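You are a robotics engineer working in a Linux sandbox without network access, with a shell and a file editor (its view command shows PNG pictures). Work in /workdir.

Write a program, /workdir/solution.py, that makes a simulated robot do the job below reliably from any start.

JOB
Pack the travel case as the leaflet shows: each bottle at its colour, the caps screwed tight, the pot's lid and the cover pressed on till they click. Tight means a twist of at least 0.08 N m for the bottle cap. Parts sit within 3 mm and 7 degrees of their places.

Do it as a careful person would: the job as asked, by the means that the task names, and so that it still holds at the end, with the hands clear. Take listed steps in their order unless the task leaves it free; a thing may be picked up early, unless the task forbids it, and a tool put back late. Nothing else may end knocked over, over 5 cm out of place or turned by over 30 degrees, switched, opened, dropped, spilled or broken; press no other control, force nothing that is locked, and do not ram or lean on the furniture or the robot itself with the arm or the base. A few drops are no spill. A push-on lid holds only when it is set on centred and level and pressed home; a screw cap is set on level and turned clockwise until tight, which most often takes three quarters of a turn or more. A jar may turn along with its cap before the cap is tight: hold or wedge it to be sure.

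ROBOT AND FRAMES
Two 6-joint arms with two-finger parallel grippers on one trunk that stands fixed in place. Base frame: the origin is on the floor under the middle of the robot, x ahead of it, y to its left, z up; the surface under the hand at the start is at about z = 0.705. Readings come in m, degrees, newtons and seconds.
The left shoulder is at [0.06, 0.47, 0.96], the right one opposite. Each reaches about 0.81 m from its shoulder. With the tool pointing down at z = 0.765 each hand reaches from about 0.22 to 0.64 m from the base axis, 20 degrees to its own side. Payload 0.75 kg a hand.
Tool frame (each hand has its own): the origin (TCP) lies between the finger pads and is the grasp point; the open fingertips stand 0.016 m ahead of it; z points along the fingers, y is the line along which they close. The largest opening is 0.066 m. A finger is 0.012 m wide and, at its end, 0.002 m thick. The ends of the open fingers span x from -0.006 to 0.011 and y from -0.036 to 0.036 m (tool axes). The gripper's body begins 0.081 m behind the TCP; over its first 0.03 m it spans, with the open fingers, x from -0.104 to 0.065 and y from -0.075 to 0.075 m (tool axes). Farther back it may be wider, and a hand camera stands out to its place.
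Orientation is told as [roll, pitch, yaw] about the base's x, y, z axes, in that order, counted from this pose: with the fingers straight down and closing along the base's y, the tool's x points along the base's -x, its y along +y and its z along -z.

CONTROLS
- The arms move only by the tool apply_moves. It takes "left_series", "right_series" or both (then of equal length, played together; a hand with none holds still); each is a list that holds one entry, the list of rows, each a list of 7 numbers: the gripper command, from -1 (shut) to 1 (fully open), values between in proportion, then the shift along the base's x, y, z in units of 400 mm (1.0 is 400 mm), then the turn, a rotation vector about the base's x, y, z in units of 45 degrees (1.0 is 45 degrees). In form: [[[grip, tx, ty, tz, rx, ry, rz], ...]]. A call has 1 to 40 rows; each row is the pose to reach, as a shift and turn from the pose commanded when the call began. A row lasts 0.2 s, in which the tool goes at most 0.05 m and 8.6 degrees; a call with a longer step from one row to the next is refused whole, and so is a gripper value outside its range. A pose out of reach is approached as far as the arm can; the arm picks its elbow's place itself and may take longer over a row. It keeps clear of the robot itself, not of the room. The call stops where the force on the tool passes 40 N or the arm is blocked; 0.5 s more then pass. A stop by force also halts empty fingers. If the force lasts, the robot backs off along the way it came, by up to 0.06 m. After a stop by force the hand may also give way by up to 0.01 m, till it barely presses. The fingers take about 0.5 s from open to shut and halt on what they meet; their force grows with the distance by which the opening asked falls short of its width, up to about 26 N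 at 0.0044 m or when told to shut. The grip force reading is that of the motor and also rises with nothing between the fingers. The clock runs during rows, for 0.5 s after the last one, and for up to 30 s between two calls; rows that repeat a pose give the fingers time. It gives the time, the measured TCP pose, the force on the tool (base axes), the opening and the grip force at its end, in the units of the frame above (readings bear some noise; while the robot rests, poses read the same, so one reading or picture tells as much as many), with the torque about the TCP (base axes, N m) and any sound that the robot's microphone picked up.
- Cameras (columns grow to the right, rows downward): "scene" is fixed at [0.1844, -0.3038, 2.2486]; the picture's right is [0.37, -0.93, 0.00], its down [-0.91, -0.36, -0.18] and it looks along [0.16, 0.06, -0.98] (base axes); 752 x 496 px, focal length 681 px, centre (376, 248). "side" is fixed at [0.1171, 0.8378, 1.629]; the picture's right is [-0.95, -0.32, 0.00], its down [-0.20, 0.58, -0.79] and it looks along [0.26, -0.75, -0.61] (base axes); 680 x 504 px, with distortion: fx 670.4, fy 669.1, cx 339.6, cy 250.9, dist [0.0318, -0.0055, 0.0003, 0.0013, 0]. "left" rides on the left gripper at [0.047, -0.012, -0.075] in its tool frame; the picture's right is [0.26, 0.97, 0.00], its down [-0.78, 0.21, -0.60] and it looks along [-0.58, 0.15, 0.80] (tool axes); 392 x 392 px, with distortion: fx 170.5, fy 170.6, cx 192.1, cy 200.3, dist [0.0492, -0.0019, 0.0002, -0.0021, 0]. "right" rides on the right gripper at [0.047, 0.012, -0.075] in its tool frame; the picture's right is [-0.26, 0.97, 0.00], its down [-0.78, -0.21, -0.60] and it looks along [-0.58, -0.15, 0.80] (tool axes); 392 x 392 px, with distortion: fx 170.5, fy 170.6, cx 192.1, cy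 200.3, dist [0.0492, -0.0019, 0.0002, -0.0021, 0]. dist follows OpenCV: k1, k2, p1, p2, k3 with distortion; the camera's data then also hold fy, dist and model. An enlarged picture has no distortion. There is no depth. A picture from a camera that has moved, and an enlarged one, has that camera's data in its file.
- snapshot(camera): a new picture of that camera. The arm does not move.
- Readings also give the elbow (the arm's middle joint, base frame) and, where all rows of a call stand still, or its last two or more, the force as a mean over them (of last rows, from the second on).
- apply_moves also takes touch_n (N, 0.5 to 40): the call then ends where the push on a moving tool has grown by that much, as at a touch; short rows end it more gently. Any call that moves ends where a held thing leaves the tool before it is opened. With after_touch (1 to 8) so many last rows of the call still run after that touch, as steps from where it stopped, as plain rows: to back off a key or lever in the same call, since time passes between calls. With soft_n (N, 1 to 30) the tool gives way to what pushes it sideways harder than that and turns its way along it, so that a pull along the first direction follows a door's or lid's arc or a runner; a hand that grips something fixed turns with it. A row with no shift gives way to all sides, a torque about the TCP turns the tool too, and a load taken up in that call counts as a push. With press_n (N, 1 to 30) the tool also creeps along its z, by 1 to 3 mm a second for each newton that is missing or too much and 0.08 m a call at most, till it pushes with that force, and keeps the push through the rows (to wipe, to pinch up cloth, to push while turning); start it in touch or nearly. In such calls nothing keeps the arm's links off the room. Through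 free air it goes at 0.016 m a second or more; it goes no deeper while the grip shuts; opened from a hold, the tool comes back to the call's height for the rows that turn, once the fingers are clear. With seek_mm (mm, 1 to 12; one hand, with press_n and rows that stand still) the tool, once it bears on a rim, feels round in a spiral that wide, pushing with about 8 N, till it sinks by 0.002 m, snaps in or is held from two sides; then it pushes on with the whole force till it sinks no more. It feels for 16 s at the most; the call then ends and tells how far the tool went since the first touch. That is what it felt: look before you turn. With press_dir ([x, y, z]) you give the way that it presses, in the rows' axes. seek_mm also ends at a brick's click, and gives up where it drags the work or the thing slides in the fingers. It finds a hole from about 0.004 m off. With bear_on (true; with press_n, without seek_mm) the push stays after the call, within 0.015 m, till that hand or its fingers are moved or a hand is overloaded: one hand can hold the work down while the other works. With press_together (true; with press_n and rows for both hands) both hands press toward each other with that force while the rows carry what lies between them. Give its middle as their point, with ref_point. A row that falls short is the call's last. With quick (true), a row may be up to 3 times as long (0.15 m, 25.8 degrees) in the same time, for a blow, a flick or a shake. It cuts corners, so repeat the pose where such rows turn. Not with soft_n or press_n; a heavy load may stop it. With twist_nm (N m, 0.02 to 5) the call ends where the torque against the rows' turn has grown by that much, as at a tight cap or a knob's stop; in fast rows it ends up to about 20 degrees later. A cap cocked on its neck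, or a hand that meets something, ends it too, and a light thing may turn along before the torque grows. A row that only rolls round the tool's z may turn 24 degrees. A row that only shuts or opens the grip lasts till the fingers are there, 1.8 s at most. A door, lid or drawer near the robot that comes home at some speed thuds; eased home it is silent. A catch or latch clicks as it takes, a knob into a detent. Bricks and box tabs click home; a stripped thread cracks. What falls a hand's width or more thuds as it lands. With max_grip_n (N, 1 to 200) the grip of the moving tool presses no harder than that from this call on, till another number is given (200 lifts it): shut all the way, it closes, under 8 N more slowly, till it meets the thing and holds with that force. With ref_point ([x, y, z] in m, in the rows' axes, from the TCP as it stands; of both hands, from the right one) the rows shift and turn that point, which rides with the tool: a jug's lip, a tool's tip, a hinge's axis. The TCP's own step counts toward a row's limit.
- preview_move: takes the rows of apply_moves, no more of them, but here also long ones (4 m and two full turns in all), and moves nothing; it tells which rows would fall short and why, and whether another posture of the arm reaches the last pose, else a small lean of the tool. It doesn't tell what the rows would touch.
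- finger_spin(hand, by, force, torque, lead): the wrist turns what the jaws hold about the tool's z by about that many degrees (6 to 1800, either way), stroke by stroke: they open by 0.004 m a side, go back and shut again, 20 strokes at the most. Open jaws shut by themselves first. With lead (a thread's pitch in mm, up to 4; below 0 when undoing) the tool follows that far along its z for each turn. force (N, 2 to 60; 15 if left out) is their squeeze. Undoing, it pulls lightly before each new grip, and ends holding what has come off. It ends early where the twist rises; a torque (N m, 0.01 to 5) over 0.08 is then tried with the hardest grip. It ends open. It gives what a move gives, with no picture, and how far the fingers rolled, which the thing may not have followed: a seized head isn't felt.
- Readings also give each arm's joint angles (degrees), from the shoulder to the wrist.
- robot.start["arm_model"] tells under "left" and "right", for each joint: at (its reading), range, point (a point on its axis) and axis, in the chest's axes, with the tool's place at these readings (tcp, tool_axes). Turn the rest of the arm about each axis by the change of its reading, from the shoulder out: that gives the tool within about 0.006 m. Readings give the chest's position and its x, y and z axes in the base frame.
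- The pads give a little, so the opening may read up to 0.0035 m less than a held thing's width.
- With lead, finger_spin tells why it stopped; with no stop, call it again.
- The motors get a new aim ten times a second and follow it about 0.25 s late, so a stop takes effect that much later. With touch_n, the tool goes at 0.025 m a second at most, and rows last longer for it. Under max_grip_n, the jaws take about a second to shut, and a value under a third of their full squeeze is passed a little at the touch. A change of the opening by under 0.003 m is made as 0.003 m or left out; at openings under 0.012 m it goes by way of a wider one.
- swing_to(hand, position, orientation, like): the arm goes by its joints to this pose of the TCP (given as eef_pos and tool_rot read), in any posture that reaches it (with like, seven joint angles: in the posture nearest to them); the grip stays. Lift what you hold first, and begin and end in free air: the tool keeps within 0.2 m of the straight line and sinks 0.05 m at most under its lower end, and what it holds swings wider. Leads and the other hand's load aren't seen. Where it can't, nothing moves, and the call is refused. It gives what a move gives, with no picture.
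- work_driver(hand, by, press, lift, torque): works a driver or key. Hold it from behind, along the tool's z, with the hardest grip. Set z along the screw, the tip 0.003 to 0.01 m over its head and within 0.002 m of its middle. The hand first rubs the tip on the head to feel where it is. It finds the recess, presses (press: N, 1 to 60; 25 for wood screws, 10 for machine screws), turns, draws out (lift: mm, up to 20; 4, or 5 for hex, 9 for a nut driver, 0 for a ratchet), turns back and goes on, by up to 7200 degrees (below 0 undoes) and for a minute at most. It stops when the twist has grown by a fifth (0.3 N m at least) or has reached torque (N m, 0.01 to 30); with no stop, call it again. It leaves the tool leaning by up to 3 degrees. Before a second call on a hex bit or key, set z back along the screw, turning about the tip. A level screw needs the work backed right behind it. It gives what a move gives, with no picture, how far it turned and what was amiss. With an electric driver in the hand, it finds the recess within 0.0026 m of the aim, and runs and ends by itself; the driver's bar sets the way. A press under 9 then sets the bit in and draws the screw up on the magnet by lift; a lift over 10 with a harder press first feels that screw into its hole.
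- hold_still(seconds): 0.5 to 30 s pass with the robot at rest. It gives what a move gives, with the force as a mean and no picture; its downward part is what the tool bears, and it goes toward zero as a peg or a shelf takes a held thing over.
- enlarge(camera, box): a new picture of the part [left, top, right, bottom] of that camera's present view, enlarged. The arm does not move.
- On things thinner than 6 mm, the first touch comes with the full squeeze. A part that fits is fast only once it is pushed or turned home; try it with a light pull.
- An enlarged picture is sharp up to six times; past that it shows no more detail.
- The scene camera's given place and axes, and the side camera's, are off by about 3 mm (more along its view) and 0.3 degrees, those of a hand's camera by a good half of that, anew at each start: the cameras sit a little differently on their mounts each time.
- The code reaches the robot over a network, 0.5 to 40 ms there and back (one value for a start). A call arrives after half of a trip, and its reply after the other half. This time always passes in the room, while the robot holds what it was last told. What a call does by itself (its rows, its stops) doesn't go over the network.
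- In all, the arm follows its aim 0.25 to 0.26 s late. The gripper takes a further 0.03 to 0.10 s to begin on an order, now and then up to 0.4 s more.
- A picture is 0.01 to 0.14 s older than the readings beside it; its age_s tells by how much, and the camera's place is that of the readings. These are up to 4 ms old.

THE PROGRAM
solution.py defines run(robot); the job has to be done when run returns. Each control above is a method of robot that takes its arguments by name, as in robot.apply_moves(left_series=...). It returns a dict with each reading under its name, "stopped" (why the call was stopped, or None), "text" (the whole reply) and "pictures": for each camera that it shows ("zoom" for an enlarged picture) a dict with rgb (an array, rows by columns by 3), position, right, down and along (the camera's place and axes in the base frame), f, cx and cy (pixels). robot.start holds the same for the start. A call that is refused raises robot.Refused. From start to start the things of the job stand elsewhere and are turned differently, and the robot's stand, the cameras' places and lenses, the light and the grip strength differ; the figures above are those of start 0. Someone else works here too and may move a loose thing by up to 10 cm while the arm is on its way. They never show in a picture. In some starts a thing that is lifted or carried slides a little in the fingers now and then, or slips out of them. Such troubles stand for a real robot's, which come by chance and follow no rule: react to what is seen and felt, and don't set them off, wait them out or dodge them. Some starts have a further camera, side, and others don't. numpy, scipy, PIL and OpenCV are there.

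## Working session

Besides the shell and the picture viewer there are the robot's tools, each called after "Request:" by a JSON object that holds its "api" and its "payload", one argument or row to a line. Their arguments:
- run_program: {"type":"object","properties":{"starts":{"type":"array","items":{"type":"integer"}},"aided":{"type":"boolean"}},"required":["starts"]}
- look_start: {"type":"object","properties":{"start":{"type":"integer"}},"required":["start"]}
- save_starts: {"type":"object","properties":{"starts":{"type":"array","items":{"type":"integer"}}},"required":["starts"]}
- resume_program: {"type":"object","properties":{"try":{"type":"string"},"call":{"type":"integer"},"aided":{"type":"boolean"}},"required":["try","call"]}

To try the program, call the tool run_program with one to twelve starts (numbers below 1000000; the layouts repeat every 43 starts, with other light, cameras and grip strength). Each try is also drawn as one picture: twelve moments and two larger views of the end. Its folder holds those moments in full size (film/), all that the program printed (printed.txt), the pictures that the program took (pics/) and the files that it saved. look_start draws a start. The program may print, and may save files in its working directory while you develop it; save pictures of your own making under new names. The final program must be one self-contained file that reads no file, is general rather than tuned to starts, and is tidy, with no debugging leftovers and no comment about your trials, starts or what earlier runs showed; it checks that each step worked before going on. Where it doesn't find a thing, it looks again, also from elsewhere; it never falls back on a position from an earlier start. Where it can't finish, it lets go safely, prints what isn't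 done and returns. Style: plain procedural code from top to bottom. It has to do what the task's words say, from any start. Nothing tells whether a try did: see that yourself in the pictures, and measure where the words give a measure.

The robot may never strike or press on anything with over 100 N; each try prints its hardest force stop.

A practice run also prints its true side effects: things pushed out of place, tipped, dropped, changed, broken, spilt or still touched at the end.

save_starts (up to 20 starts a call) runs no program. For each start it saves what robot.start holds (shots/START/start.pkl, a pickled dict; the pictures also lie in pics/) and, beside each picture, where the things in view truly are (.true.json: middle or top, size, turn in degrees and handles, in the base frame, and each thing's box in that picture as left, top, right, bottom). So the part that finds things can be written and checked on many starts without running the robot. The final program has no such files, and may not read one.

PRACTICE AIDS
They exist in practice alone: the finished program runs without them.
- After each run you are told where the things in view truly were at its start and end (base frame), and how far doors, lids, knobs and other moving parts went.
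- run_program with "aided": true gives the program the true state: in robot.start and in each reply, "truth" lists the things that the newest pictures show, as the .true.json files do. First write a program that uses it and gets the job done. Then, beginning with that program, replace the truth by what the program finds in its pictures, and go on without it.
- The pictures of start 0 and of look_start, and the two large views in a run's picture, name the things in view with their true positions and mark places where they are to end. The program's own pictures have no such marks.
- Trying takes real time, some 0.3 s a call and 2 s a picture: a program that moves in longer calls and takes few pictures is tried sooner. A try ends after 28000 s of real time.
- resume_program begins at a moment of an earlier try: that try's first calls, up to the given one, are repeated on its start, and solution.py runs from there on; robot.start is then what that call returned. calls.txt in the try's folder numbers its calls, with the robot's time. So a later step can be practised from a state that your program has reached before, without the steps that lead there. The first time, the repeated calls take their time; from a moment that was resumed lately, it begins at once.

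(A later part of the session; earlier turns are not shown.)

View /workdir/tmp/m0.png

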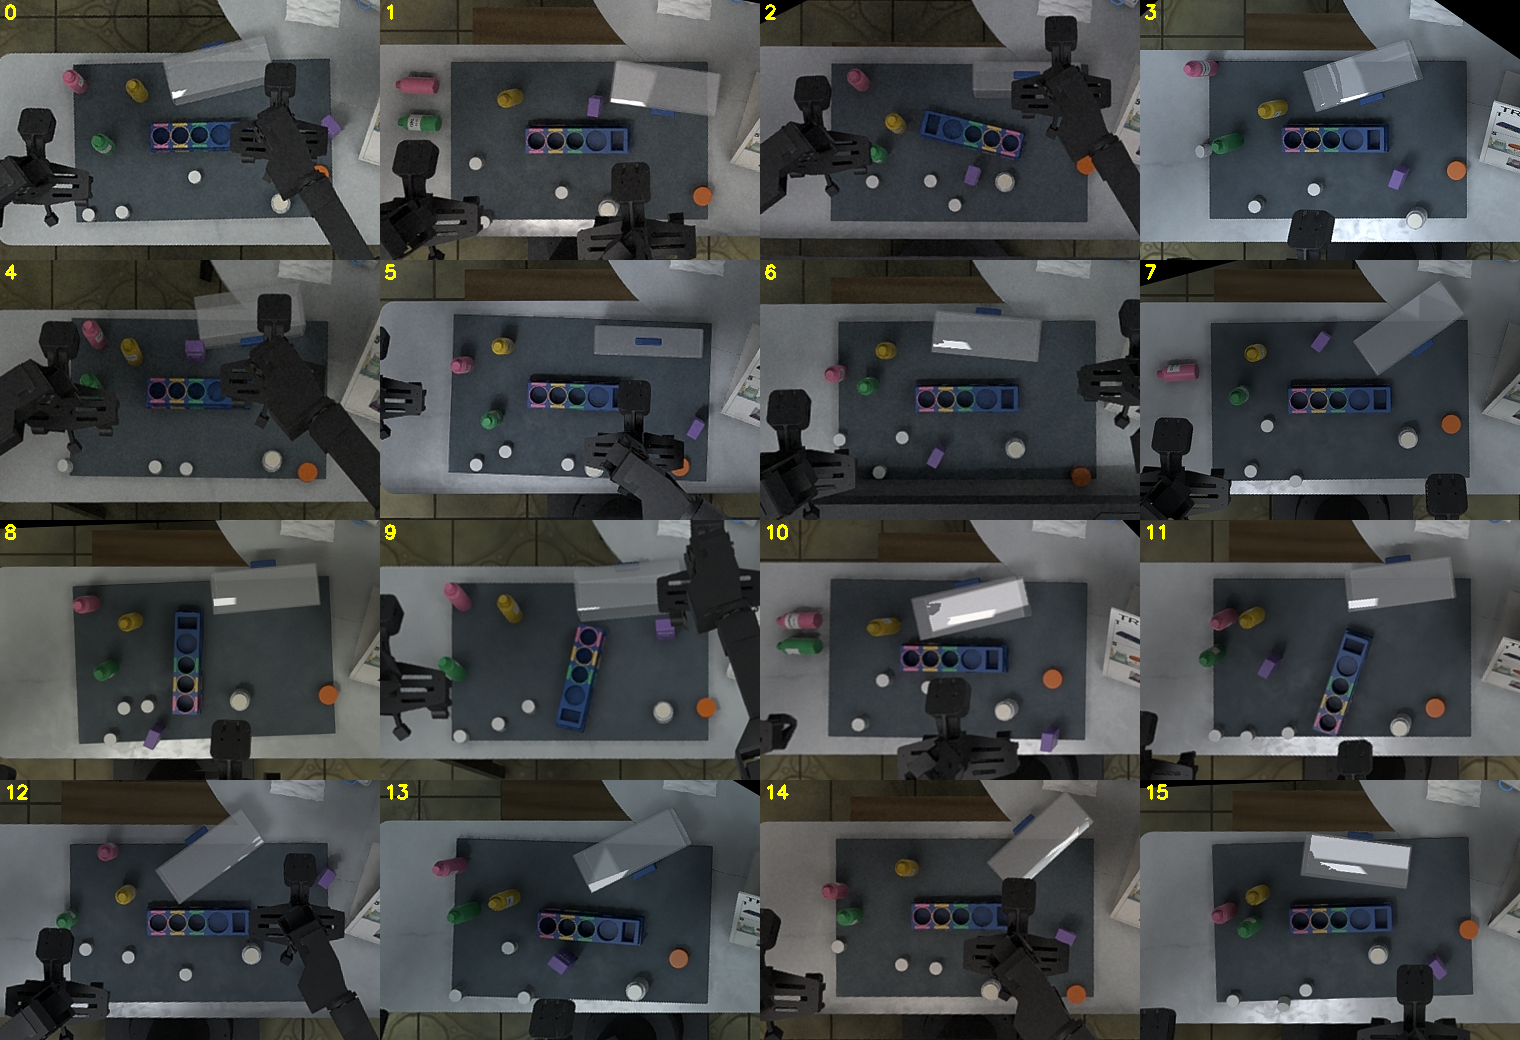

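View /workdir/tmp/m1.png

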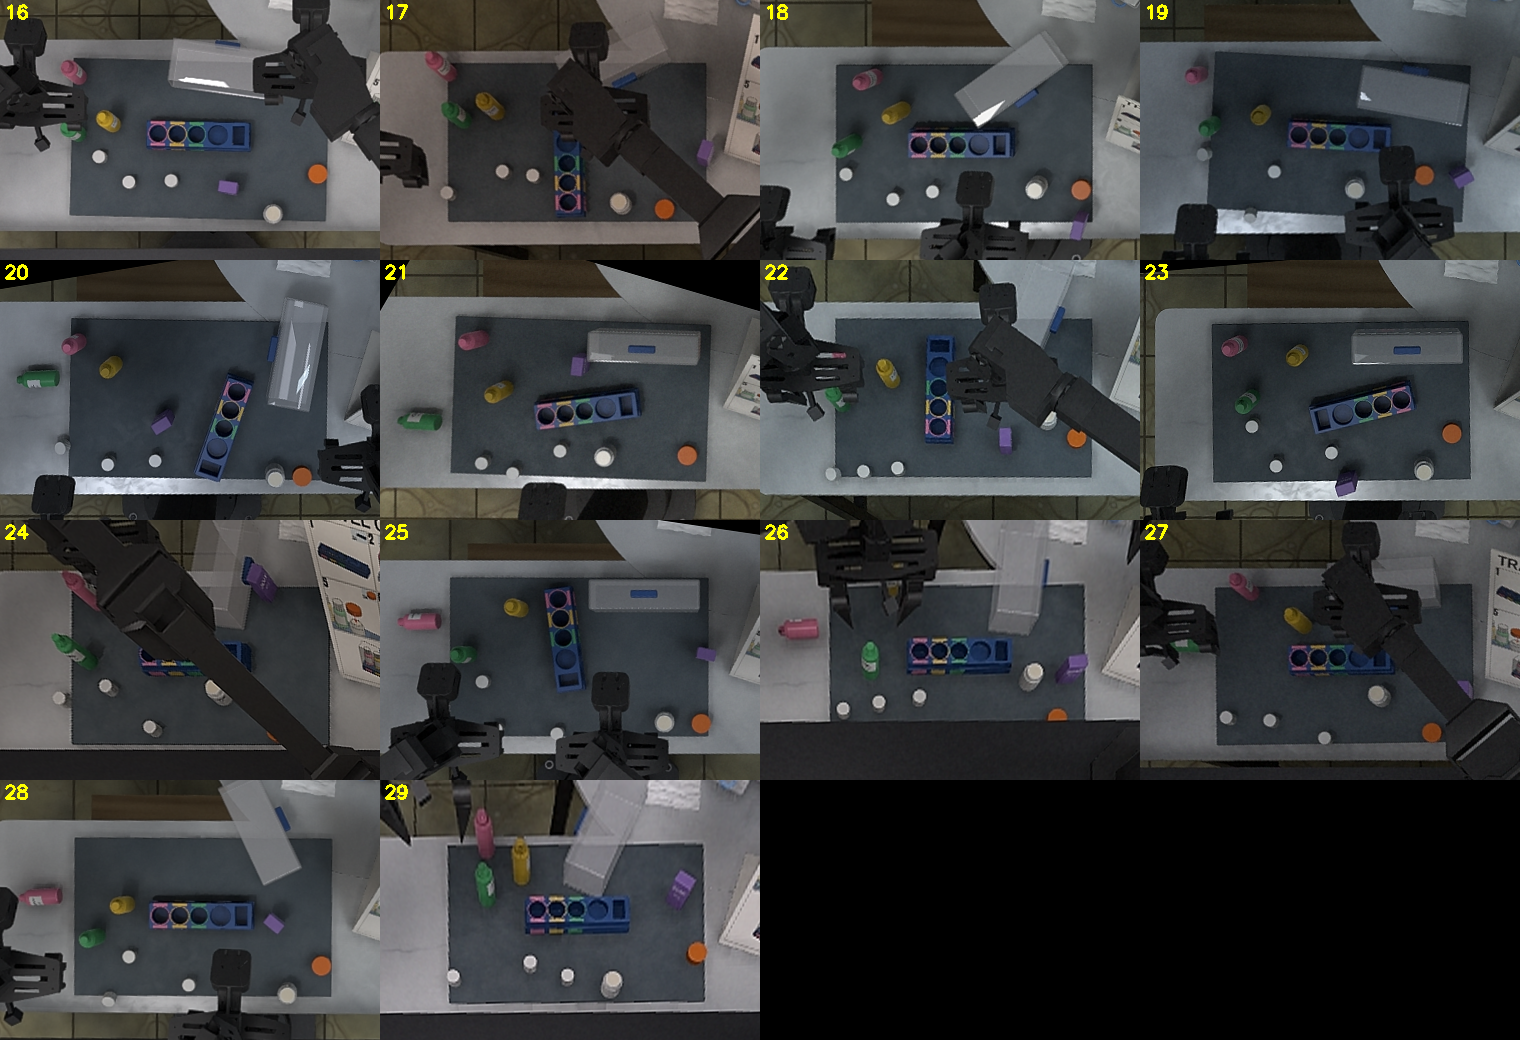

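```bash
cd /workdir
cat > solution.py <<'EOF'
import numpy as np, time, os, pickle
from scipy.spatial.transform import Rotation as Rot
R0=np.diag([-1.,1,-1])
def pose(r,h):
    return np.array(r[h+'_eef_pos']), Rot.from_euler('xyz',r[h+'_tool_rot'],degrees=True).as_matrix()@R0
def rows(dp,dr,g,step=0.04,astep=8,hold=0):
    n=int(max(1,np.ceil(np.linalg.norm(dp)/step),np.ceil(np.linalg.norm(dr)/astep)))
    out=[[g]+list(np.array(dp)*(i+1)/n/0.4)+list(np.array(dr)*(i+1)/n/45) for i in range(n)]
    return [out+[out[-1]]*hold]
def show(r,h,t):
    print('%.1fs'%(time.time()-t),r['time_s'],r[h+'_eef_pos'],r[h+'_tool_rot'],r[h+'_wrist_force'],r[h+'_moment'],r[h+'_joint angles'],r['stopped'],list(r['pictures']))
def run(robot):
    print(os.getcwd(), os.listdir('.'))
    s=robot.start
    t=time.time()
    r=robot.apply_moves(left_series=rows([0,0.25,0.05],[0,0,0],1),right_series=rows([-0.1,-0.15,0.18],[0,0,0],1))
    print(r['text']); show(r,'left',t)
    for box in ([290,130,415,213],[285,175,410,258]):
        t=time.time(); r=robot.enlarge(camera='scene',box=box); print(time.time()-t)
    t=time.time()
    r=robot.apply_moves(left_series=rows([0.1,-0.3,-0.18],[0,0,0],1,hold=1)); show(r,'left',t)
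    t=time.time(); r=robot.hold_still(seconds=1); show(r,'left',t)
    for ax in range(3):
        for d in [1,1,1,1,-1,-1,-1,-1,-1,-1,1,1]:
            dp=np.zeros(3); dp[ax]=d*0.001
            t=time.time(); r=robot.apply_moves(left_series=rows(dp,[0,0,0],1)); show(r,'left',t)
    t=time.time(); r=robot.snapshot(camera='left'); print(time.time()-t, r['text'])
    t=time.time(); r=robot.enlarge(camera='left',box=[100,100,300,300]); print(time.time()-t)
    t=time.time(); r=robot.preview_move(left_series=rows([0.3,0,0],[0,0,0],1)); print(time.time()-t, r)
EOF
```

```text
(no output)
```

Request:
{"api": "run_program", "payload": {
  "starts": [0]
}}

```text
start 0: the program ran to its end; ended at 32 s after 44 calls; force stops 0; side effects: none; picture: runs/004_start0/film.png
truly, at the start (base frame, m): travel case middle [0.476, -0.11, 0.726], turned -89.0 degrees; pink travel bottle middle [0.582, 0.14, 0.75], turned 28.0 degrees; yellow travel bottle middle [0.563, 0.016, 0.75], turned 125.0 degrees; green travel bottle middle [0.457, 0.083, 0.75], turned -79.0 degrees; travel cream pot middle [0.341, -0.267, 0.729], turned 75.0 degrees; guest soap middle [0.491, -0.366, 0.739], turned -51.0 degrees; bottle cap middle [0.395, -0.095, 0.72], turned -28.0 degrees; bottle cap middle [0.325, 0.05, 0.72], turned -52.0 degrees; bottle cap middle [0.319, 0.117, 0.72], turned -178.0 degrees; pot lid middle [0.399, -0.344, 0.717], turned 69.0 degrees; clear case cover middle [0.612, -0.145, 0.739], turned 103.0 degrees; travel kit board middle [0.471, -0.11, 0.708], turned -89.0 degrees; travel case leaflet middle [0.462, -0.652, 0.838], turned -107.0 degrees; cotton wipe middle [0.74, -0.333, 0.707], its own corners [[0.699, -0.383, 0.706], [0.764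, -0.39, 0.708], [0.78, -0.283, 0.706], [0.715, -0.276, 0.707]], 100% lying open
truly, at the end (base frame, m): travel case middle [0.476, -0.11, 0.726], turned -89.0 degrees; pink travel bottle middle [0.582, 0.14, 0.75], turned 28.0 degrees; yellow travel bottle middle [0.563, 0.016, 0.75], turned 125.0 degrees; green travel bottle middle [0.457, 0.083, 0.75], turned -79.0 degrees; travel cream pot middle [0.341, -0.267, 0.729], turned 75.0 degrees; guest soap middle [0.491, -0.366, 0.739], turned -51.0 degrees; bottle cap middle [0.395, -0.095, 0.72], turned -28.0 degrees; bottle cap middle [0.325, 0.05, 0.72], turned -52.0 degrees; bottle cap middle [0.319, 0.117, 0.72], turned -178.0 degrees; pot lid middle [0.399, -0.344, 0.717], turned 69.0 degrees; clear case cover middle [0.612, -0.145, 0.739], turned 103.0 degrees; travel kit board middle [0.471, -0.11, 0.708], turned -89.0 degrees
1.5] [-0.21, -0.12, -0.02] [47.8, 51.1, 0.0, 48.5, 0.2, 81.2, 47.6] None []
0.8s 22.8 [0.4387, 0.0511, 0.8531] [0.3, 0.6, -0.1] [-4.4, 6.3, 0.8] [-0.09, 0.0, 0.0] [47.8, 51.1, 0.0, 48.3, 0.2, 81.2, 47.7] None []
0.7s 23.5 [0.4387, 0.0511, 0.853] [0.4, 0.6, -0.1] [-0.1, 0.8, 1.7] [0.04, 0.09, -0.03] [47.8, 51.1, 0.0, 48.3, 0.2, 81.2, 47.7] None []
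1.4s 24.2 [0.4387, 0.0511, 0.8529] [0.4, 0.6, -0.1] [-0.2, -0.4, 0.6] [-0.04, 0.0, 0.01] [47.8, 51.1, 0.0, 48.4, 0.2, 81.2, 47.7] None []
0.8s 24.9 [0.4387, 0.0511, 0.8528] [0.4, 0.6, -0.1] [-1.4, 2.0, 0.3] [-0.16, -0.06, 0.03] [47.8, 51.1, 0.0, 48.4, 0.2, 81.2, 47.7] None []
0.7s 25.6 [0.4383, 0.0515, 0.8528] [0.5, 0.7, -0.1] [-2.3, 3.3, -0.4] [-0.21, -0.11, -0.01] [47.8, 51.1, 0.0, 48.3, 0.2, 81.4, 47.7] None []
0.8s 26.3 [0.4383, 0.0515, 0.8529] [0.5, 0.7, -0.1] [-2.5, 3.7, -0.7] [-0.19, -0.14, -0.01] [47.8, 51.1, 0.0, 48.3, 0.2, 81.4, 47.7] None []
0.8s 27.1 [0.4383, 0.0515, 0.8529] [0.5, 0.7, -0.1] [-2.3, 2.3, -0.4] [-0.2, -0.12, 0.01] [47.8, 51.1, 0.0, 48.3, 0.2, 81.4, 47.7] None []
0.7s 27.8 [0.4382, 0.0516, 0.8528] [0.5, 0.7, -0.1] [4.4, -4.2, 0.9] [0.01, 0.03, 0.01] [47.8, 51.1, 0.0, 48.4, 0.2, 81.4, 47.7] None []
0.7s 28.5 [0.4382, 0.0516, 0.8528] [0.5, 0.7, -0.1] [-2.7, 2.8, -0.6] [-0.04, 0.04, -0.01] [47.8, 51.1, 0.0, 48.3, 0.2, 81.4, 47.7] None []
0.7s 29.2 [0.4382, 0.0516, 0.8524] [0.5, 0.6, -0.1] [6.7, -7.0, 2.4] [0.1, 0.21, -0.01] [47.8, 51.1, 0.0, 48.5, 0.2, 81.2, 47.7] None []
1.3s 29.9 [0.4385, 0.0513, 0.8522] [0.4, 0.5, -0.1] [6.8, -6.6, 2.2] [0.18, 0.19, 0.01] [47.8, 51.1, 0.0, 48.5, 0.2, 81.1, 47.7] None []
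0.7s 30.6 [0.4386, 0.0512, 0.852] [0.3, 0.5, -0.1] [2.9, -3.9, 2.0] [0.15, 0.19, 0.03] [47.8, 51.1, 0.0, 48.5, 0.2, 81.0, 47.7] None []
0.7s 31.3 [0.4385, 0.0512, 0.8519] [0.3, 0.5, -0.1] [-0.5, 0.7, 1.7] [-0.03, 0.03, 0.02] [47.8, 51.1, 0.0, 48.5, 0.2, 81.0, 47.7] None []
0.6s 32.1 [0.4384, 0.0512, 0.8519] [0.3, 0.5, -0.1] [-1.0, 1.7, -0.3] [-0.11, -0.06, -0.01] [47.8, 51.1, 0.0, 48.5, 0.2, 81.0, 47.7] None []
0.7693367004394531 taken
0.5593502521514893
0.2758638858795166 {'stopped': None, 'text': 'left hand would fall short: row 2, 3, 4, 5, 6, 7, 8 (row 2: joint 2 at its end (1 is at the shoulder); short by 0.027 m and 0.0 degrees; no clear posture reaches the last pose from here)', 'left hand would fall short': 'row 2, 3, 4, 5, 6, 7, 8 (row 2: joint 2 at its end (1 is at the shoulder); short by 0.027 m and 0.0 degrees; no clear posture reaches the last pose from here)', 'pictures': {}}
```

```bash
cd /workdir; ls runs; ls runs/*/pics | tail -30
```

```text
002_start0
004_start0
004_zoom.json
004_zoom.png
005_zoom.json
005_zoom.png
006_zoom.json
006_zoom.png
007_zoom.json
007_zoom.png
008_zoom.json
008_zoom.png
009_zoom.json
009_zoom.png

runs/004_start0/pics:
000_left.json
000_left.png
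000_right.json
000_right.png
000_scene.json
000_scene.png
000_side.json
000_side.png
002_zoom.json
002_zoom.png
003_zoom.json
003_zoom.png
047_left.json
047_left.png
048_zoom.json
048_zoom.png
```

```bash
cd /workdir; cut -c1-170 runs/004_start0/printed.txt | head -52
```

```text
/workdir/runs/004_start0 ['.link', 'solution.py', 'printed.txt', 'pics']
time_s: 2.0
left_eef_pos: [0.3424, 0.347, 1.036]
left_tool_rot: [0.2, 0.8, -0.1]
left_wrist_force: [8.3, -3.8, 2.1]
left_moment: [-0.06, -0.23, 0.01]
left_width: 0.066
left_grip_force: 0.0
left_joint angles: [23.5, -8.9, 0.0, 104.6, 0.2, 85.2, 23.3]
left_elbow: [0.0719, 0.4651, 1.266]
right_eef_pos: [0.3023, -0.4176, 1.161]
right_tool_rot: [-0.4, 1.5, 0.1]
right_wrist_force: [0.2, 1.3, -5.3]
right_moment: [0.09, -0.17, 0.02]
right_width: 0.066
right_grip_force: 0.1
right_joint angles: [12.2, -17.0, 0.0, 88.2, 0.0, 110.3, 12.0]
right_elbow: [0.03, -0.4762, 1.2642]
left joints allow a turn about the tool's z of: [190.0, -150.0]
right joints allow a turn about the tool's z of: [160.0, -180.0]
chest position: [0.0, -0.0002, 0.96]
chest axes: [[1.0, 0.0, 0.0], [0.0, 1.0, 0.0], [0.0, 0.0, 1.0]]
2.1s 2.0 [0.3424, 0.347, 1.036] [0.2, 0.8, -0.1] [8.3, -3.8, 2.1] [-0.06, -0.23, 0.01] [23.5, -8.9, 0.0, 104.6, 0.2, 85.2, 23.3] None []
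1.0862727165222168
0.8297450542449951
3.0s 4.8 [0.4386, 0.0536, 0.8551] [0.1, 0.5, -0.1] [-13.3, 13.7, -1.4] [-0.22, -0.09, 0.02] [47.6, 50.3, 0.0, 49.5, 0.3, 80.6, 47.5] None []
1.2s 6.3 [0.4387, 0.0531, 0.8554] [0.1, 0.4, -0.1] [-11.8, 12.3, -0.6] [-0.21, -0.12, 0.01] [47.7, 50.4, 0.0, 49.2, 0.3, 80.8, 47.5] None []
1.3s 7.0 [0.4391, 0.0527, 0.8552] [0.2, 0.4, -0.1] [-13.0, 13.5, -0.7] [-0.23, -0.1, 0.02] [47.7, 50.5, 0.0, 49.0, 0.3, 80.9, 47.5] None []
0.7s 7.8 [0.4395, 0.0523, 0.8553] [0.2, 0.5, -0.1] [-13.7, 14.2, -1.0] [-0.24, -0.12, 0.01] [47.7, 50.7, 0.0, 48.7, 0.3, 81.1, 47.5] None []
0.7s 8.5 [0.4398, 0.0521, 0.8555] [0.2, 0.5, -0.1] [-14.0, 14.6, -1.0] [-0.24, -0.13, 0.01] [47.7, 50.9, 0.0, 48.4, 0.3, 81.3, 47.5] None []
0.7s 9.2 [0.4404, 0.0515, 0.8554] [0.2, 0.5, -0.1] [-12.5, 14.1, -1.7] [-0.22, -0.13, 0.05] [47.7, 51.1, 0.0, 47.9, 0.2, 81.5, 47.5] None []
0.7s 9.9 [0.4405, 0.0515, 0.8554] [0.2, 0.4, -0.1] [-8.1, 10.0, 0.8] [-0.15, -0.03, 0.04] [47.7, 51.1, 0.0, 47.9, 0.2, 81.5, 47.5] None []
0.8s 10.6 [0.4405, 0.0515, 0.8554] [0.2, 0.4, -0.1] [-5.5, 6.3, 1.0] [0.0, 0.01, 0.0] [47.7, 51.1, 0.0, 47.9, 0.2, 81.5, 47.5] None []
0.7s 11.3 [0.4401, 0.0519, 0.8544] [0.2, 0.5, -0.1] [6.3, -5.5, 2.2] [0.15, 0.19, -0.01] [47.7, 51.1, 0.0, 48.1, 0.2, 81.3, 47.5] None []
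0.6s 12.0 [0.44, 0.052, 0.8542] [0.3, 0.5, -0.1] [6.7, -5.7, 3.6] [0.13, 0.22, -0.03] [47.7, 51.1, 0.0, 48.2, 0.2, 81.3, 47.5] None []
1.3s 12.8 [0.4387, 0.0529, 0.8512] [0.5, 0.7, -0.1] [7.1, -7.4, 2.4] [0.11, 0.17, -0.01] [47.7, 51.1, 0.0, 48.8, 0.2, 81.0, 47.5] None []
0.8s 13.5 [0.438, 0.0529, 0.8493] [0.6, 0.8, -0.1] [8.2, -7.5, 1.5] [0.14, 0.2, 0.03] [47.7, 51.0, 0.0, 49.2, 0.2, 80.8, 47.6] None []
0.8s 14.2 [0.4372, 0.0526, 0.8492] [0.6, 0.8, -0.1] [3.1, -3.2, 0.5] [0.02, 0.06, -0.03] [47.8, 51.0, 0.0, 49.2, 0.2, 80.8, 47.6] None []
0.8s 14.9 [0.4372, 0.0526, 0.8492] [0.6, 0.8, -0.1] [-3.9, 4.6, -0.5] [-0.14, -0.07, 0.0] [47.8, 51.1, 0.0, 49.1, 0.2, 80.8, 47.6] None []
0.8s 15.6 [0.4372, 0.0526, 0.8492] [0.6, 0.8, -0.1] [5.2, -4.5, 1.2] [0.08, 0.11, -0.01] [47.8, 51.1, 0.0, 49.2, 0.2, 80.8, 47.6] None []
0.8s 16.3 [0.4372, 0.0527, 0.8491] [0.6, 0.8, -0.1] [2.5, -4.2, 0.2] [0.06, 0.11, 0.05] [47.8, 51.1, 0.0, 49.2, 0.2, 80.8, 47.6] None []
0.7s 17.0 [0.4369, 0.0531, 0.8481] [0.7, 0.9, -0.1] [7.8, -8.2, 1.0] [0.15, 0.21, 0.05] [47.8, 51.0, 0.0, 49.4, 0.2, 80.7, 47.6] None []
0.6s 17.8 [0.436, 0.0544, 0.846] [0.8, 1.0, -0.1] [8.9, -9.8, 0.0] [0.13, 0.19, 0.03] [47.8, 51.0, 0.0, 49.9, 0.2, 80.4, 47.6] None []
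1.3s 18.5 [0.436, 0.0545, 0.8459] [0.9, 1.0, -0.1] [4.0, -6.5, 0.7] [0.12, 0.11, 0.02] [47.8, 51.0, 0.0, 49.9, 0.2, 80.4, 47.6] None []
0.7s 19.2 [0.4361, 0.0544, 0.846] [0.8, 1.0, 0.0] [-6.4, 6.8, -0.7] [-0.14, -0.09, 0.0] [47.8, 51.0, 0.0, 49.8, 0.2, 80.5, 47.6] None []
0.7s 19.9 [0.4362, 0.0544, 0.8462] [0.8, 1.0, 0.0] [-5.0, 5.1, -2.5] [-0.09, -0.05, 0.03] [47.8, 51.0, 0.0, 49.8, 0.2, 80.5, 47.6] None []
0.8s 20.6 [0.4369, 0.0536, 0.8479] [0.8, 0.9, 0.0] [-8.2, 10.5, -1.5] [-0.17, -0.13, -0.01] [47.8, 51.0, 0.0, 49.5, 0.2, 80.7, 47.6] None []
0.8s 21.3 [0.4375, 0.053, 0.8492] [0.6, 0.8, -0.1] [-10.1, 11.0, -1.2] [-0.19, -0.11, 0.0] [47.8, 51.1, 0.0, 49.2, 0.2, 80.8, 47.6] None []
0.8s 22.1 [0.4386, 0.0516, 0.8524] [0.4, 0.6, -0.1] [-10.8, 13.2, -1.5] [-0.21, -0.12, -0.02] [47.8, 51.1, 0.0, 48.5, 0.2, 81.2, 47.6] None []
0.8s 22.8 [0.4387, 0.0511, 0.8531] [0.3, 0.6, -0.1] [-4.4, 6.3, 0.8] [-0.09, 0.0, 0.0] [47.8, 51.1, 0.0, 48.3, 0.2, 81.2, 47.7] None []
0.7s 23.5 [0.4387, 0.0511, 0.853] [0.4, 0.6, -0.1] [-0.1, 0.8, 1.7] [0.04, 0.09, -0.03] [47.8, 51.1, 0.0, 48.3, 0.2, 81.2, 47.7] None []
1.4s 24.2 [0.4387, 0.0511, 0.8529] [0.4, 0.6, -0.1] [-0.2, -0.4, 0.6] [-0.04, 0.0, 0.01] [47.8, 51.1, 0.0, 48.4, 0.2, 81.2, 47.7] None []
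```

View /workdir/runs/004_start0/pics/047_left.png

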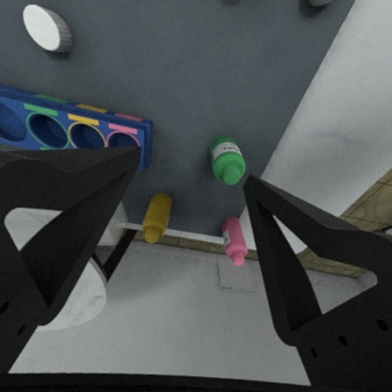

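View /workdir/runs/004_start0/pics/048_zoom.png

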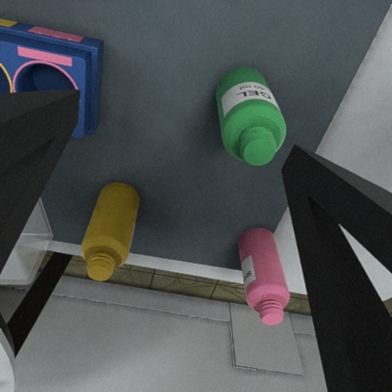

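View /workdir/runs/004_start0/pics/003_zoom.png

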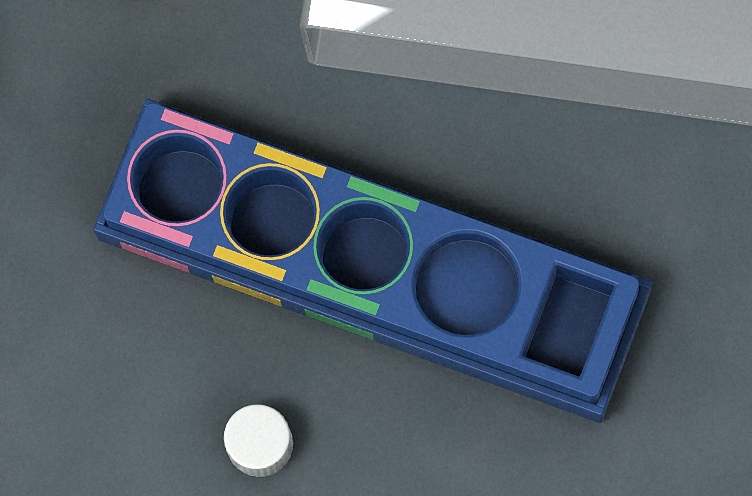

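```bash
cd /workdir; cat > dev.py <<'EOF'
import json,numpy as np,cv2
from PIL import Image
def load(path):
    p=json.load(open(path+'.json'))
    for k in ('position','right','down','along','dist'):
        if k in p: p[k]=np.array(p[k],float)
    p['rgb']=np.array(Image.open(path+'.png').convert('RGB'))
    return p
def proj(p,X):
    d=np.asarray(X,float)-p['position']
    x=d@p['right'];y=d@p['down'];z=d@p['along']
    x=x/z;y=y/z
    if 'dist' in p:
        k1,k2,p1,p2,k3=p['dist']; r=x*x+y*y; s=1+r*(k1+r*(k2+r*k3))
        x,y=x*s+2*p1*x*y+p2*(r+2*x*x),y*s+p1*(r+2*y*y)+2*p2*x*y
    return np.stack([p['cx']+p['f']*x,p['cy']+p.get('fy',p['f'])*y],-1)
def rect(p,c,yaw,z,L,W,res=0.00015):
    u=np.arange(-L/2,L/2,res); v=np.arange(W/2,-W/2,-res)
    U,V=np.meshgrid(u,v); a=np.radians(yaw)
    X=np.stack([c[0]+U*np.cos(a)-V*np.sin(a),c[1]+U*np.sin(a)+V*np.cos(a),U*0+z],-1)
    uv=proj(p,X).astype(np.float32)
    return cv2.remap(p['rgb'],uv[...,0],uv[...,1],cv2.INTER_CUBIC)
def save(im,n): Image.fromarray(im).save('/workdir/tmp/'+n+'.png')
EOF
python3 -c "
from dev import *
p=load('runs/004_start0/pics/003_zoom')
im=rect(p,[0.476,-0.11],-89,0.741,0.225,0.075)
save(im,'a')
"
```

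```text
(no output)
```

View /workdir/tmp/a.png

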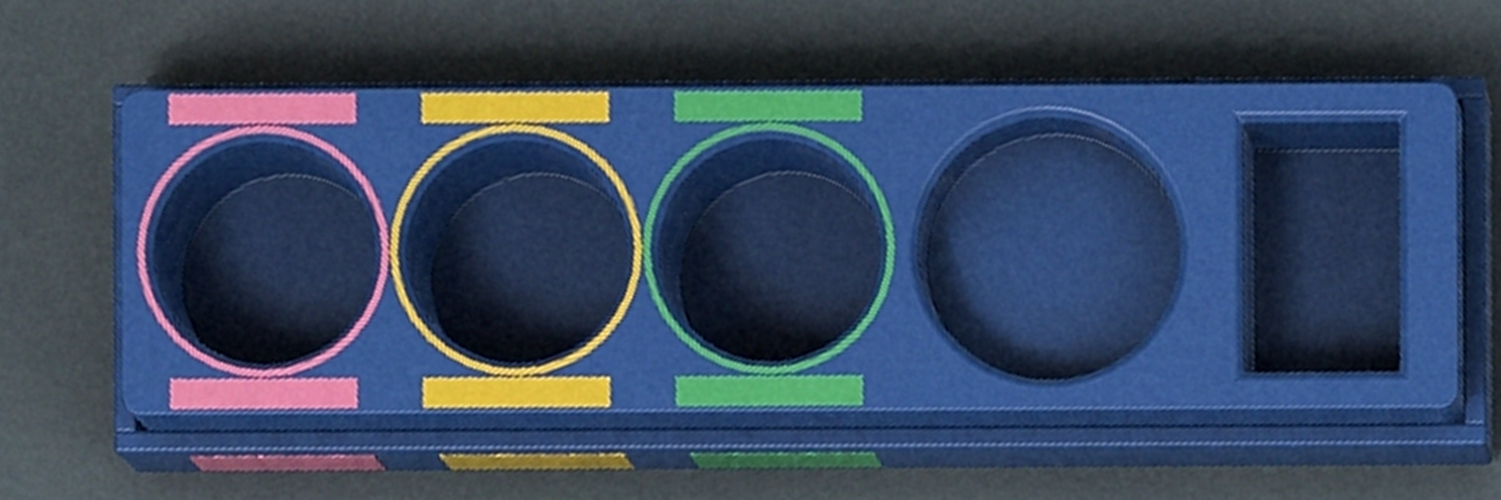

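```bash
cd /workdir; cat > kin0.py <<'EOF'
import numpy as np, time, pickle
from scipy.spatial.transform import Rotation as Rot
DOWN=np.diag([-1.,1,-1])
SH={'left':np.array([0.06,0.47,0.96]),'right':np.array([0.06,-0.47,0.96])}
SG={'left':np.array([-1,1,1,-1,1,-1.]),'right':np.ones(6)}
RT=np.array([[0,0,1.],[0,1,0],[-1,0,0]])
def rx(a): c,s=np.cos(a),np.sin(a); return np.array([[1,0,0],[0,c,-s],[0,s,c]])
def ry(a): c,s=np.cos(a),np.sin(a); return np.array([[c,0,s],[0,1,0],[-s,0,c]])
def rz(a): c,s=np.cos(a),np.sin(a); return np.array([[c,-s,0],[s,c,0],[0,0,1]])
def chain(h,q):
    A=rz(q[0]); B=A@ry(q[1]+q[2]-np.pi/2); C=B@rx(q[3]); D=C@ry(q[4]); R=D@rx(q[5])@RT
    el=SH[h]+A@ry(q[1])@[0.05955,0,0.3]; wr=el+0.3*B[:,0]; p=wr+0.1997*R[:,2]
    ax=np.array([A[:,2],A[:,1],A[:,1],B[:,0],C[:,1],D[:,0]]); pts=np.array([SH[h],SH[h],el,wr,wr,wr])
    return p,R,np.hstack([np.cross(ax,p-pts),ax]).T
def ik(h,p,R,q):
    q=np.array(q,float)
    for _ in range(30):
        p1,R1,J=chain(h,q)
        e=np.r_[p-p1,Rot.from_matrix(R@R1.T).as_rotvec()]
        d=np.linalg.solve(J.T@J+1e-7*np.eye(6),J.T@e); q+=d*min(1,0.5/(abs(d).max()+1e-12))
        if abs(d).max()<1e-7: break
    return q
def pose(r,h):
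    return np.array(r[h+'_eef_pos']), Rot.from_euler('xyz',r[h+'_tool_rot'],degrees=True).as_matrix()@DOWN
def qread(r,h): return np.radians(np.delete(r[h+'_joint angles'],2))*SG[h]
class Arms:
    def __init__(s,robot):
        s.robot=robot; s.r=robot.start; s.cmd={h:pose(s.r,h) for h in SH}; s.g={h:1. for h in SH}; s.log=[]
    def go(s,tg,hold=0,step=0.035,astep=7,**kw):
        n=1
        for h,(p,R) in tg.items():
            n=max(n,np.ceil(np.linalg.norm(p-s.cmd[h][0])/step),np.ceil(np.degrees(Rot.from_matrix(R@s.cmd[h][1].T).magnitude())/astep))
        n=int(n)
        for h,(p,R) in tg.items():
            dp=p-s.cmd[h][0]; dr=Rot.from_matrix(R@s.cmd[h][1].T).as_rotvec(degrees=True)
            out=[[s.g[h]]+list(dp*(i+1)/n/0.4)+list(dr*(i+1)/n/45) for i in range(n)]
            kw[h+'_series']=[out+[out[-1]]*hold]; s.cmd[h]=(np.array(p),np.array(R))
        s.r=s.robot.apply_moves(**kw)
        if s.r['stopped']: print('STOP',s.r['stopped'])
        s.log.append(({k:v for k,v in s.r.items() if k!='pictures'},dict(s.cmd)))
        return s.r
EOF
cp kin0.py solution.py; cat >> solution.py <<'EOF'
def run(robot):
    a=Arms(robot)
    for P in ([0.44,0.15,0.86],[0.33,0.25,0.88]):
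        P=np.array(P)
        a.go({'left':(P,DOWN),'right':(P*[1,-1,1]+[0,-0.06,0],DOWN)})
        q0={h:ik(h,*a.cmd[h],qread(a.r,h)) for h in SH}
        seq=[0.3*i for i in list(range(1,7))+list(range(5,-7,-1))+list(range(-5,7))]+[-2,2,-1,1,0]
        for d in seq:
            dq=np.radians(d*np.array([1,.7,-1,2,2,2]))
            a.go({h:chain(h,q0[h]+dq)[:2] for h in SH})
    pickle.dump(a.log,open('log.pkl','wb'))
EOF
```

```text
(no output)
```

Request:
{"api": "run_program", "payload": {
  "starts": [0,5]
}}

```text
start 0: the program ran to its end; ended at 55 s after 72 calls; force stops 0; side effects: none; picture: runs/005_start0/film.png
truly, at the start (base frame, m): travel case middle [0.476, -0.11, 0.726], turned -89.0 degrees; pink travel bottle middle [0.582, 0.14, 0.75], turned 28.0 degrees; yellow travel bottle middle [0.563, 0.016, 0.75], turned 125.0 degrees; green travel bottle middle [0.457, 0.083, 0.75], turned -79.0 degrees; travel cream pot middle [0.341, -0.267, 0.729], turned 75.0 degrees; guest soap middle [0.491, -0.366, 0.739], turned -51.0 degrees; bottle cap middle [0.395, -0.095, 0.72], turned -28.0 degrees; bottle cap middle [0.325, 0.05, 0.72], turned -52.0 degrees; bottle cap middle [0.319, 0.117, 0.72], turned -178.0 degrees; pot lid middle [0.399, -0.344, 0.717], turned 69.0 degrees; clear case cover middle [0.612, -0.145, 0.739], turned 103.0 degrees; travel kit board middle [0.471, -0.11, 0.708], turned -89.0 degrees; travel case leaflet middle [0.462, -0.652, 0.838], turned -107.0 degrees; cotton wipe middle [0.74, -0.333, 0.707], its own corners [[0.699, -0.383, 0.706], [0.764, -0.39, 0.708], [0.78, -0.283, 0.706], [0.715, -0.276, 0.707]], 100% lying open
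truly, at the end (base frame, m): travel case middle [0.476, -0.11, 0.726], turned -89.0 degrees; pink travel bottle middle [0.582, 0.14, 0.75], turned 28.0 degrees; yellow travel bottle middle [0.563, 0.016, 0.75], turned 125.0 degrees; green travel bottle middle [0.457, 0.083, 0.75], turned -79.0 degrees; travel cream pot middle [0.341, -0.267, 0.729], turned 75.0 degrees; guest soap middle [0.491, -0.366, 0.739], turned -51.0 degrees; bottle cap middle [0.395, -0.095, 0.72], turned -28.0 degrees; bottle cap middle [0.325, 0.05, 0.72], turned -52.0 degrees; bottle cap middle [0.319, 0.117, 0.72], turned -178.0 degrees; pot lid middle [0.399, -0.344, 0.717], turned 69.0 degrees; clear case cover middle [0.612, -0.145, 0.739], turned 103.0 degrees; travel kit board middle [0.471, -0.11, 0.708], turned -89.0 degrees; travel case leaflet middle [0.462, -0.652, 0.838], turned -107.0 degrees; cotton wipe middle [0.74, -0.333, 0.707], its own corners [[0.699, -0.383, 0.706], [0.764, -0.39, 0.708], [0.78, -0.283, 0.706], [0.715, -0.276, 0.707]], 100% lying open

start 5: the program ran to its end; ended at 56 s after 72 calls; force stops 0; side effects: none; picture: runs/005_start5/film.png
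truly, at the start (base frame, m): travel case middle [0.409, 0.054, 0.726], turned -92.0 degrees; pink travel bottle middle [0.472, 0.282, 0.75], turned -65.0 degrees; yellow travel bottle middle [0.509, 0.203, 0.75], turned 26.0 degrees; green travel bottle middle [0.364, 0.224, 0.75], turned 73.0 degrees; travel cream pot middle [0.268, 0.024, 0.729], turned -130.0 degrees; guest soap middle [0.346, -0.175, 0.739], turned -120.0 degrees; bottle cap middle [0.273, 0.078, 0.72], turned 1.0 degrees; bottle cap middle [0.298, 0.202, 0.72], turned 61.0 degrees; bottle cap middle [0.273, 0.26, 0.72], turned 27.0 degrees; pot lid middle [0.267, -0.145, 0.717], turned 42.0 degrees; clear case cover middle [0.517, -0.085, 0.759], turned -92.0 degrees; travel kit board middle [0.404, 0.055, 0.708], turned -92.0 degrees; travel case leaflet middle [0.392, -0.458, 0.838], turned -110.0 degrees
truly, at the end (base frame, m): travel case middle [0.409, 0.054, 0.726], turned -92.0 degrees; pink travel bottle middle [0.472, 0.282, 0.75], turned -65.0 degrees; yellow travel bottle middle [0.509, 0.203, 0.75], turned 26.0 degrees; green travel bottle middle [0.364, 0.224, 0.75], turned 73.0 degrees; travel cream pot middle [0.268, 0.024, 0.729], turned -130.0 degrees; guest soap middle [0.346, -0.175, 0.739], turned -120.0 degrees; bottle cap middle [0.273, 0.078, 0.72], turned 1.0 degrees; bottle cap middle [0.298, 0.202, 0.72], turned 61.0 degrees; bottle cap middle [0.273, 0.26, 0.72], turned 27.0 degrees; pot lid middle [0.267, -0.145, 0.717], turned 42.0 degrees; clear case cover middle [0.517, -0.085, 0.759], turned -92.0 degrees; travel case leaflet middle [0.398, -0.467, 0.838], turned -112.0 degrees; travel kit board middle [0.404, 0.055, 0.708], turned -92.0 degrees; cotton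 wipe middle [0.67, -0.475, 0.731], its own corners [[0.668, -0.517, 0.729], [0.709, -0.465, 0.729], [0.71, -0.463, 0.734], [0.67, -0.515, 0.732]], 58% lying open; cotton wipe middle [0.667, -0.473, 0.726], its own corners [[0.668, -0.431, 0.725], [0.627, -0.482, 0.725], [0.626, -0.485, 0.728], [0.667, -0.433, 0.728]], 58% lying open; cotton wipe middle [0.67, -0.475, 0.72], its own corners [[0.668, -0.518, 0.718], [0.709, -0.466, 0.718], [0.71, -0.464, 0.721], [0.67, -0.515, 0.721]], 58% lying open
```

```bash
cd /workdir; ls -la --time-style=full-iso runs/*/solution.py runs/*/film.png
```

```text
-rw-r--r-- 1 agent agent  811511 1970-01-01 00:00:00.000000000 +0000 runs/002_start0/film.png
-rw-r--r-- 1 agent agent     745 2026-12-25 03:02:52.794463731 +0000 runs/002_start0/solution.py
-rw-r--r-- 1 agent agent 1060819 1970-01-01 00:00:00.000000000 +0000 runs/004_start0/film.png
-rw-r--r-- 1 agent agent    1732 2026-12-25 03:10:05.532901379 +0000 runs/004_start0/solution.py
-rw-r--r-- 1 agent agent 1254940 1970-01-01 00:00:00.000000000 +0000 runs/005_start0/film.png
-rw-r--r-- 1 agent agent    2744 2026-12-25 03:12:54.960919553 +0000 runs/005_start0/solution.py
-rw-r--r-- 1 agent agent 1169092 1970-01-01 00:00:00.000000000 +0000 runs/005_start5/film.png
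-rw-r--r-- 1 agent agent    2744 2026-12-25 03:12:57.234881550 +0000 runs/005_start5/solution.py
```

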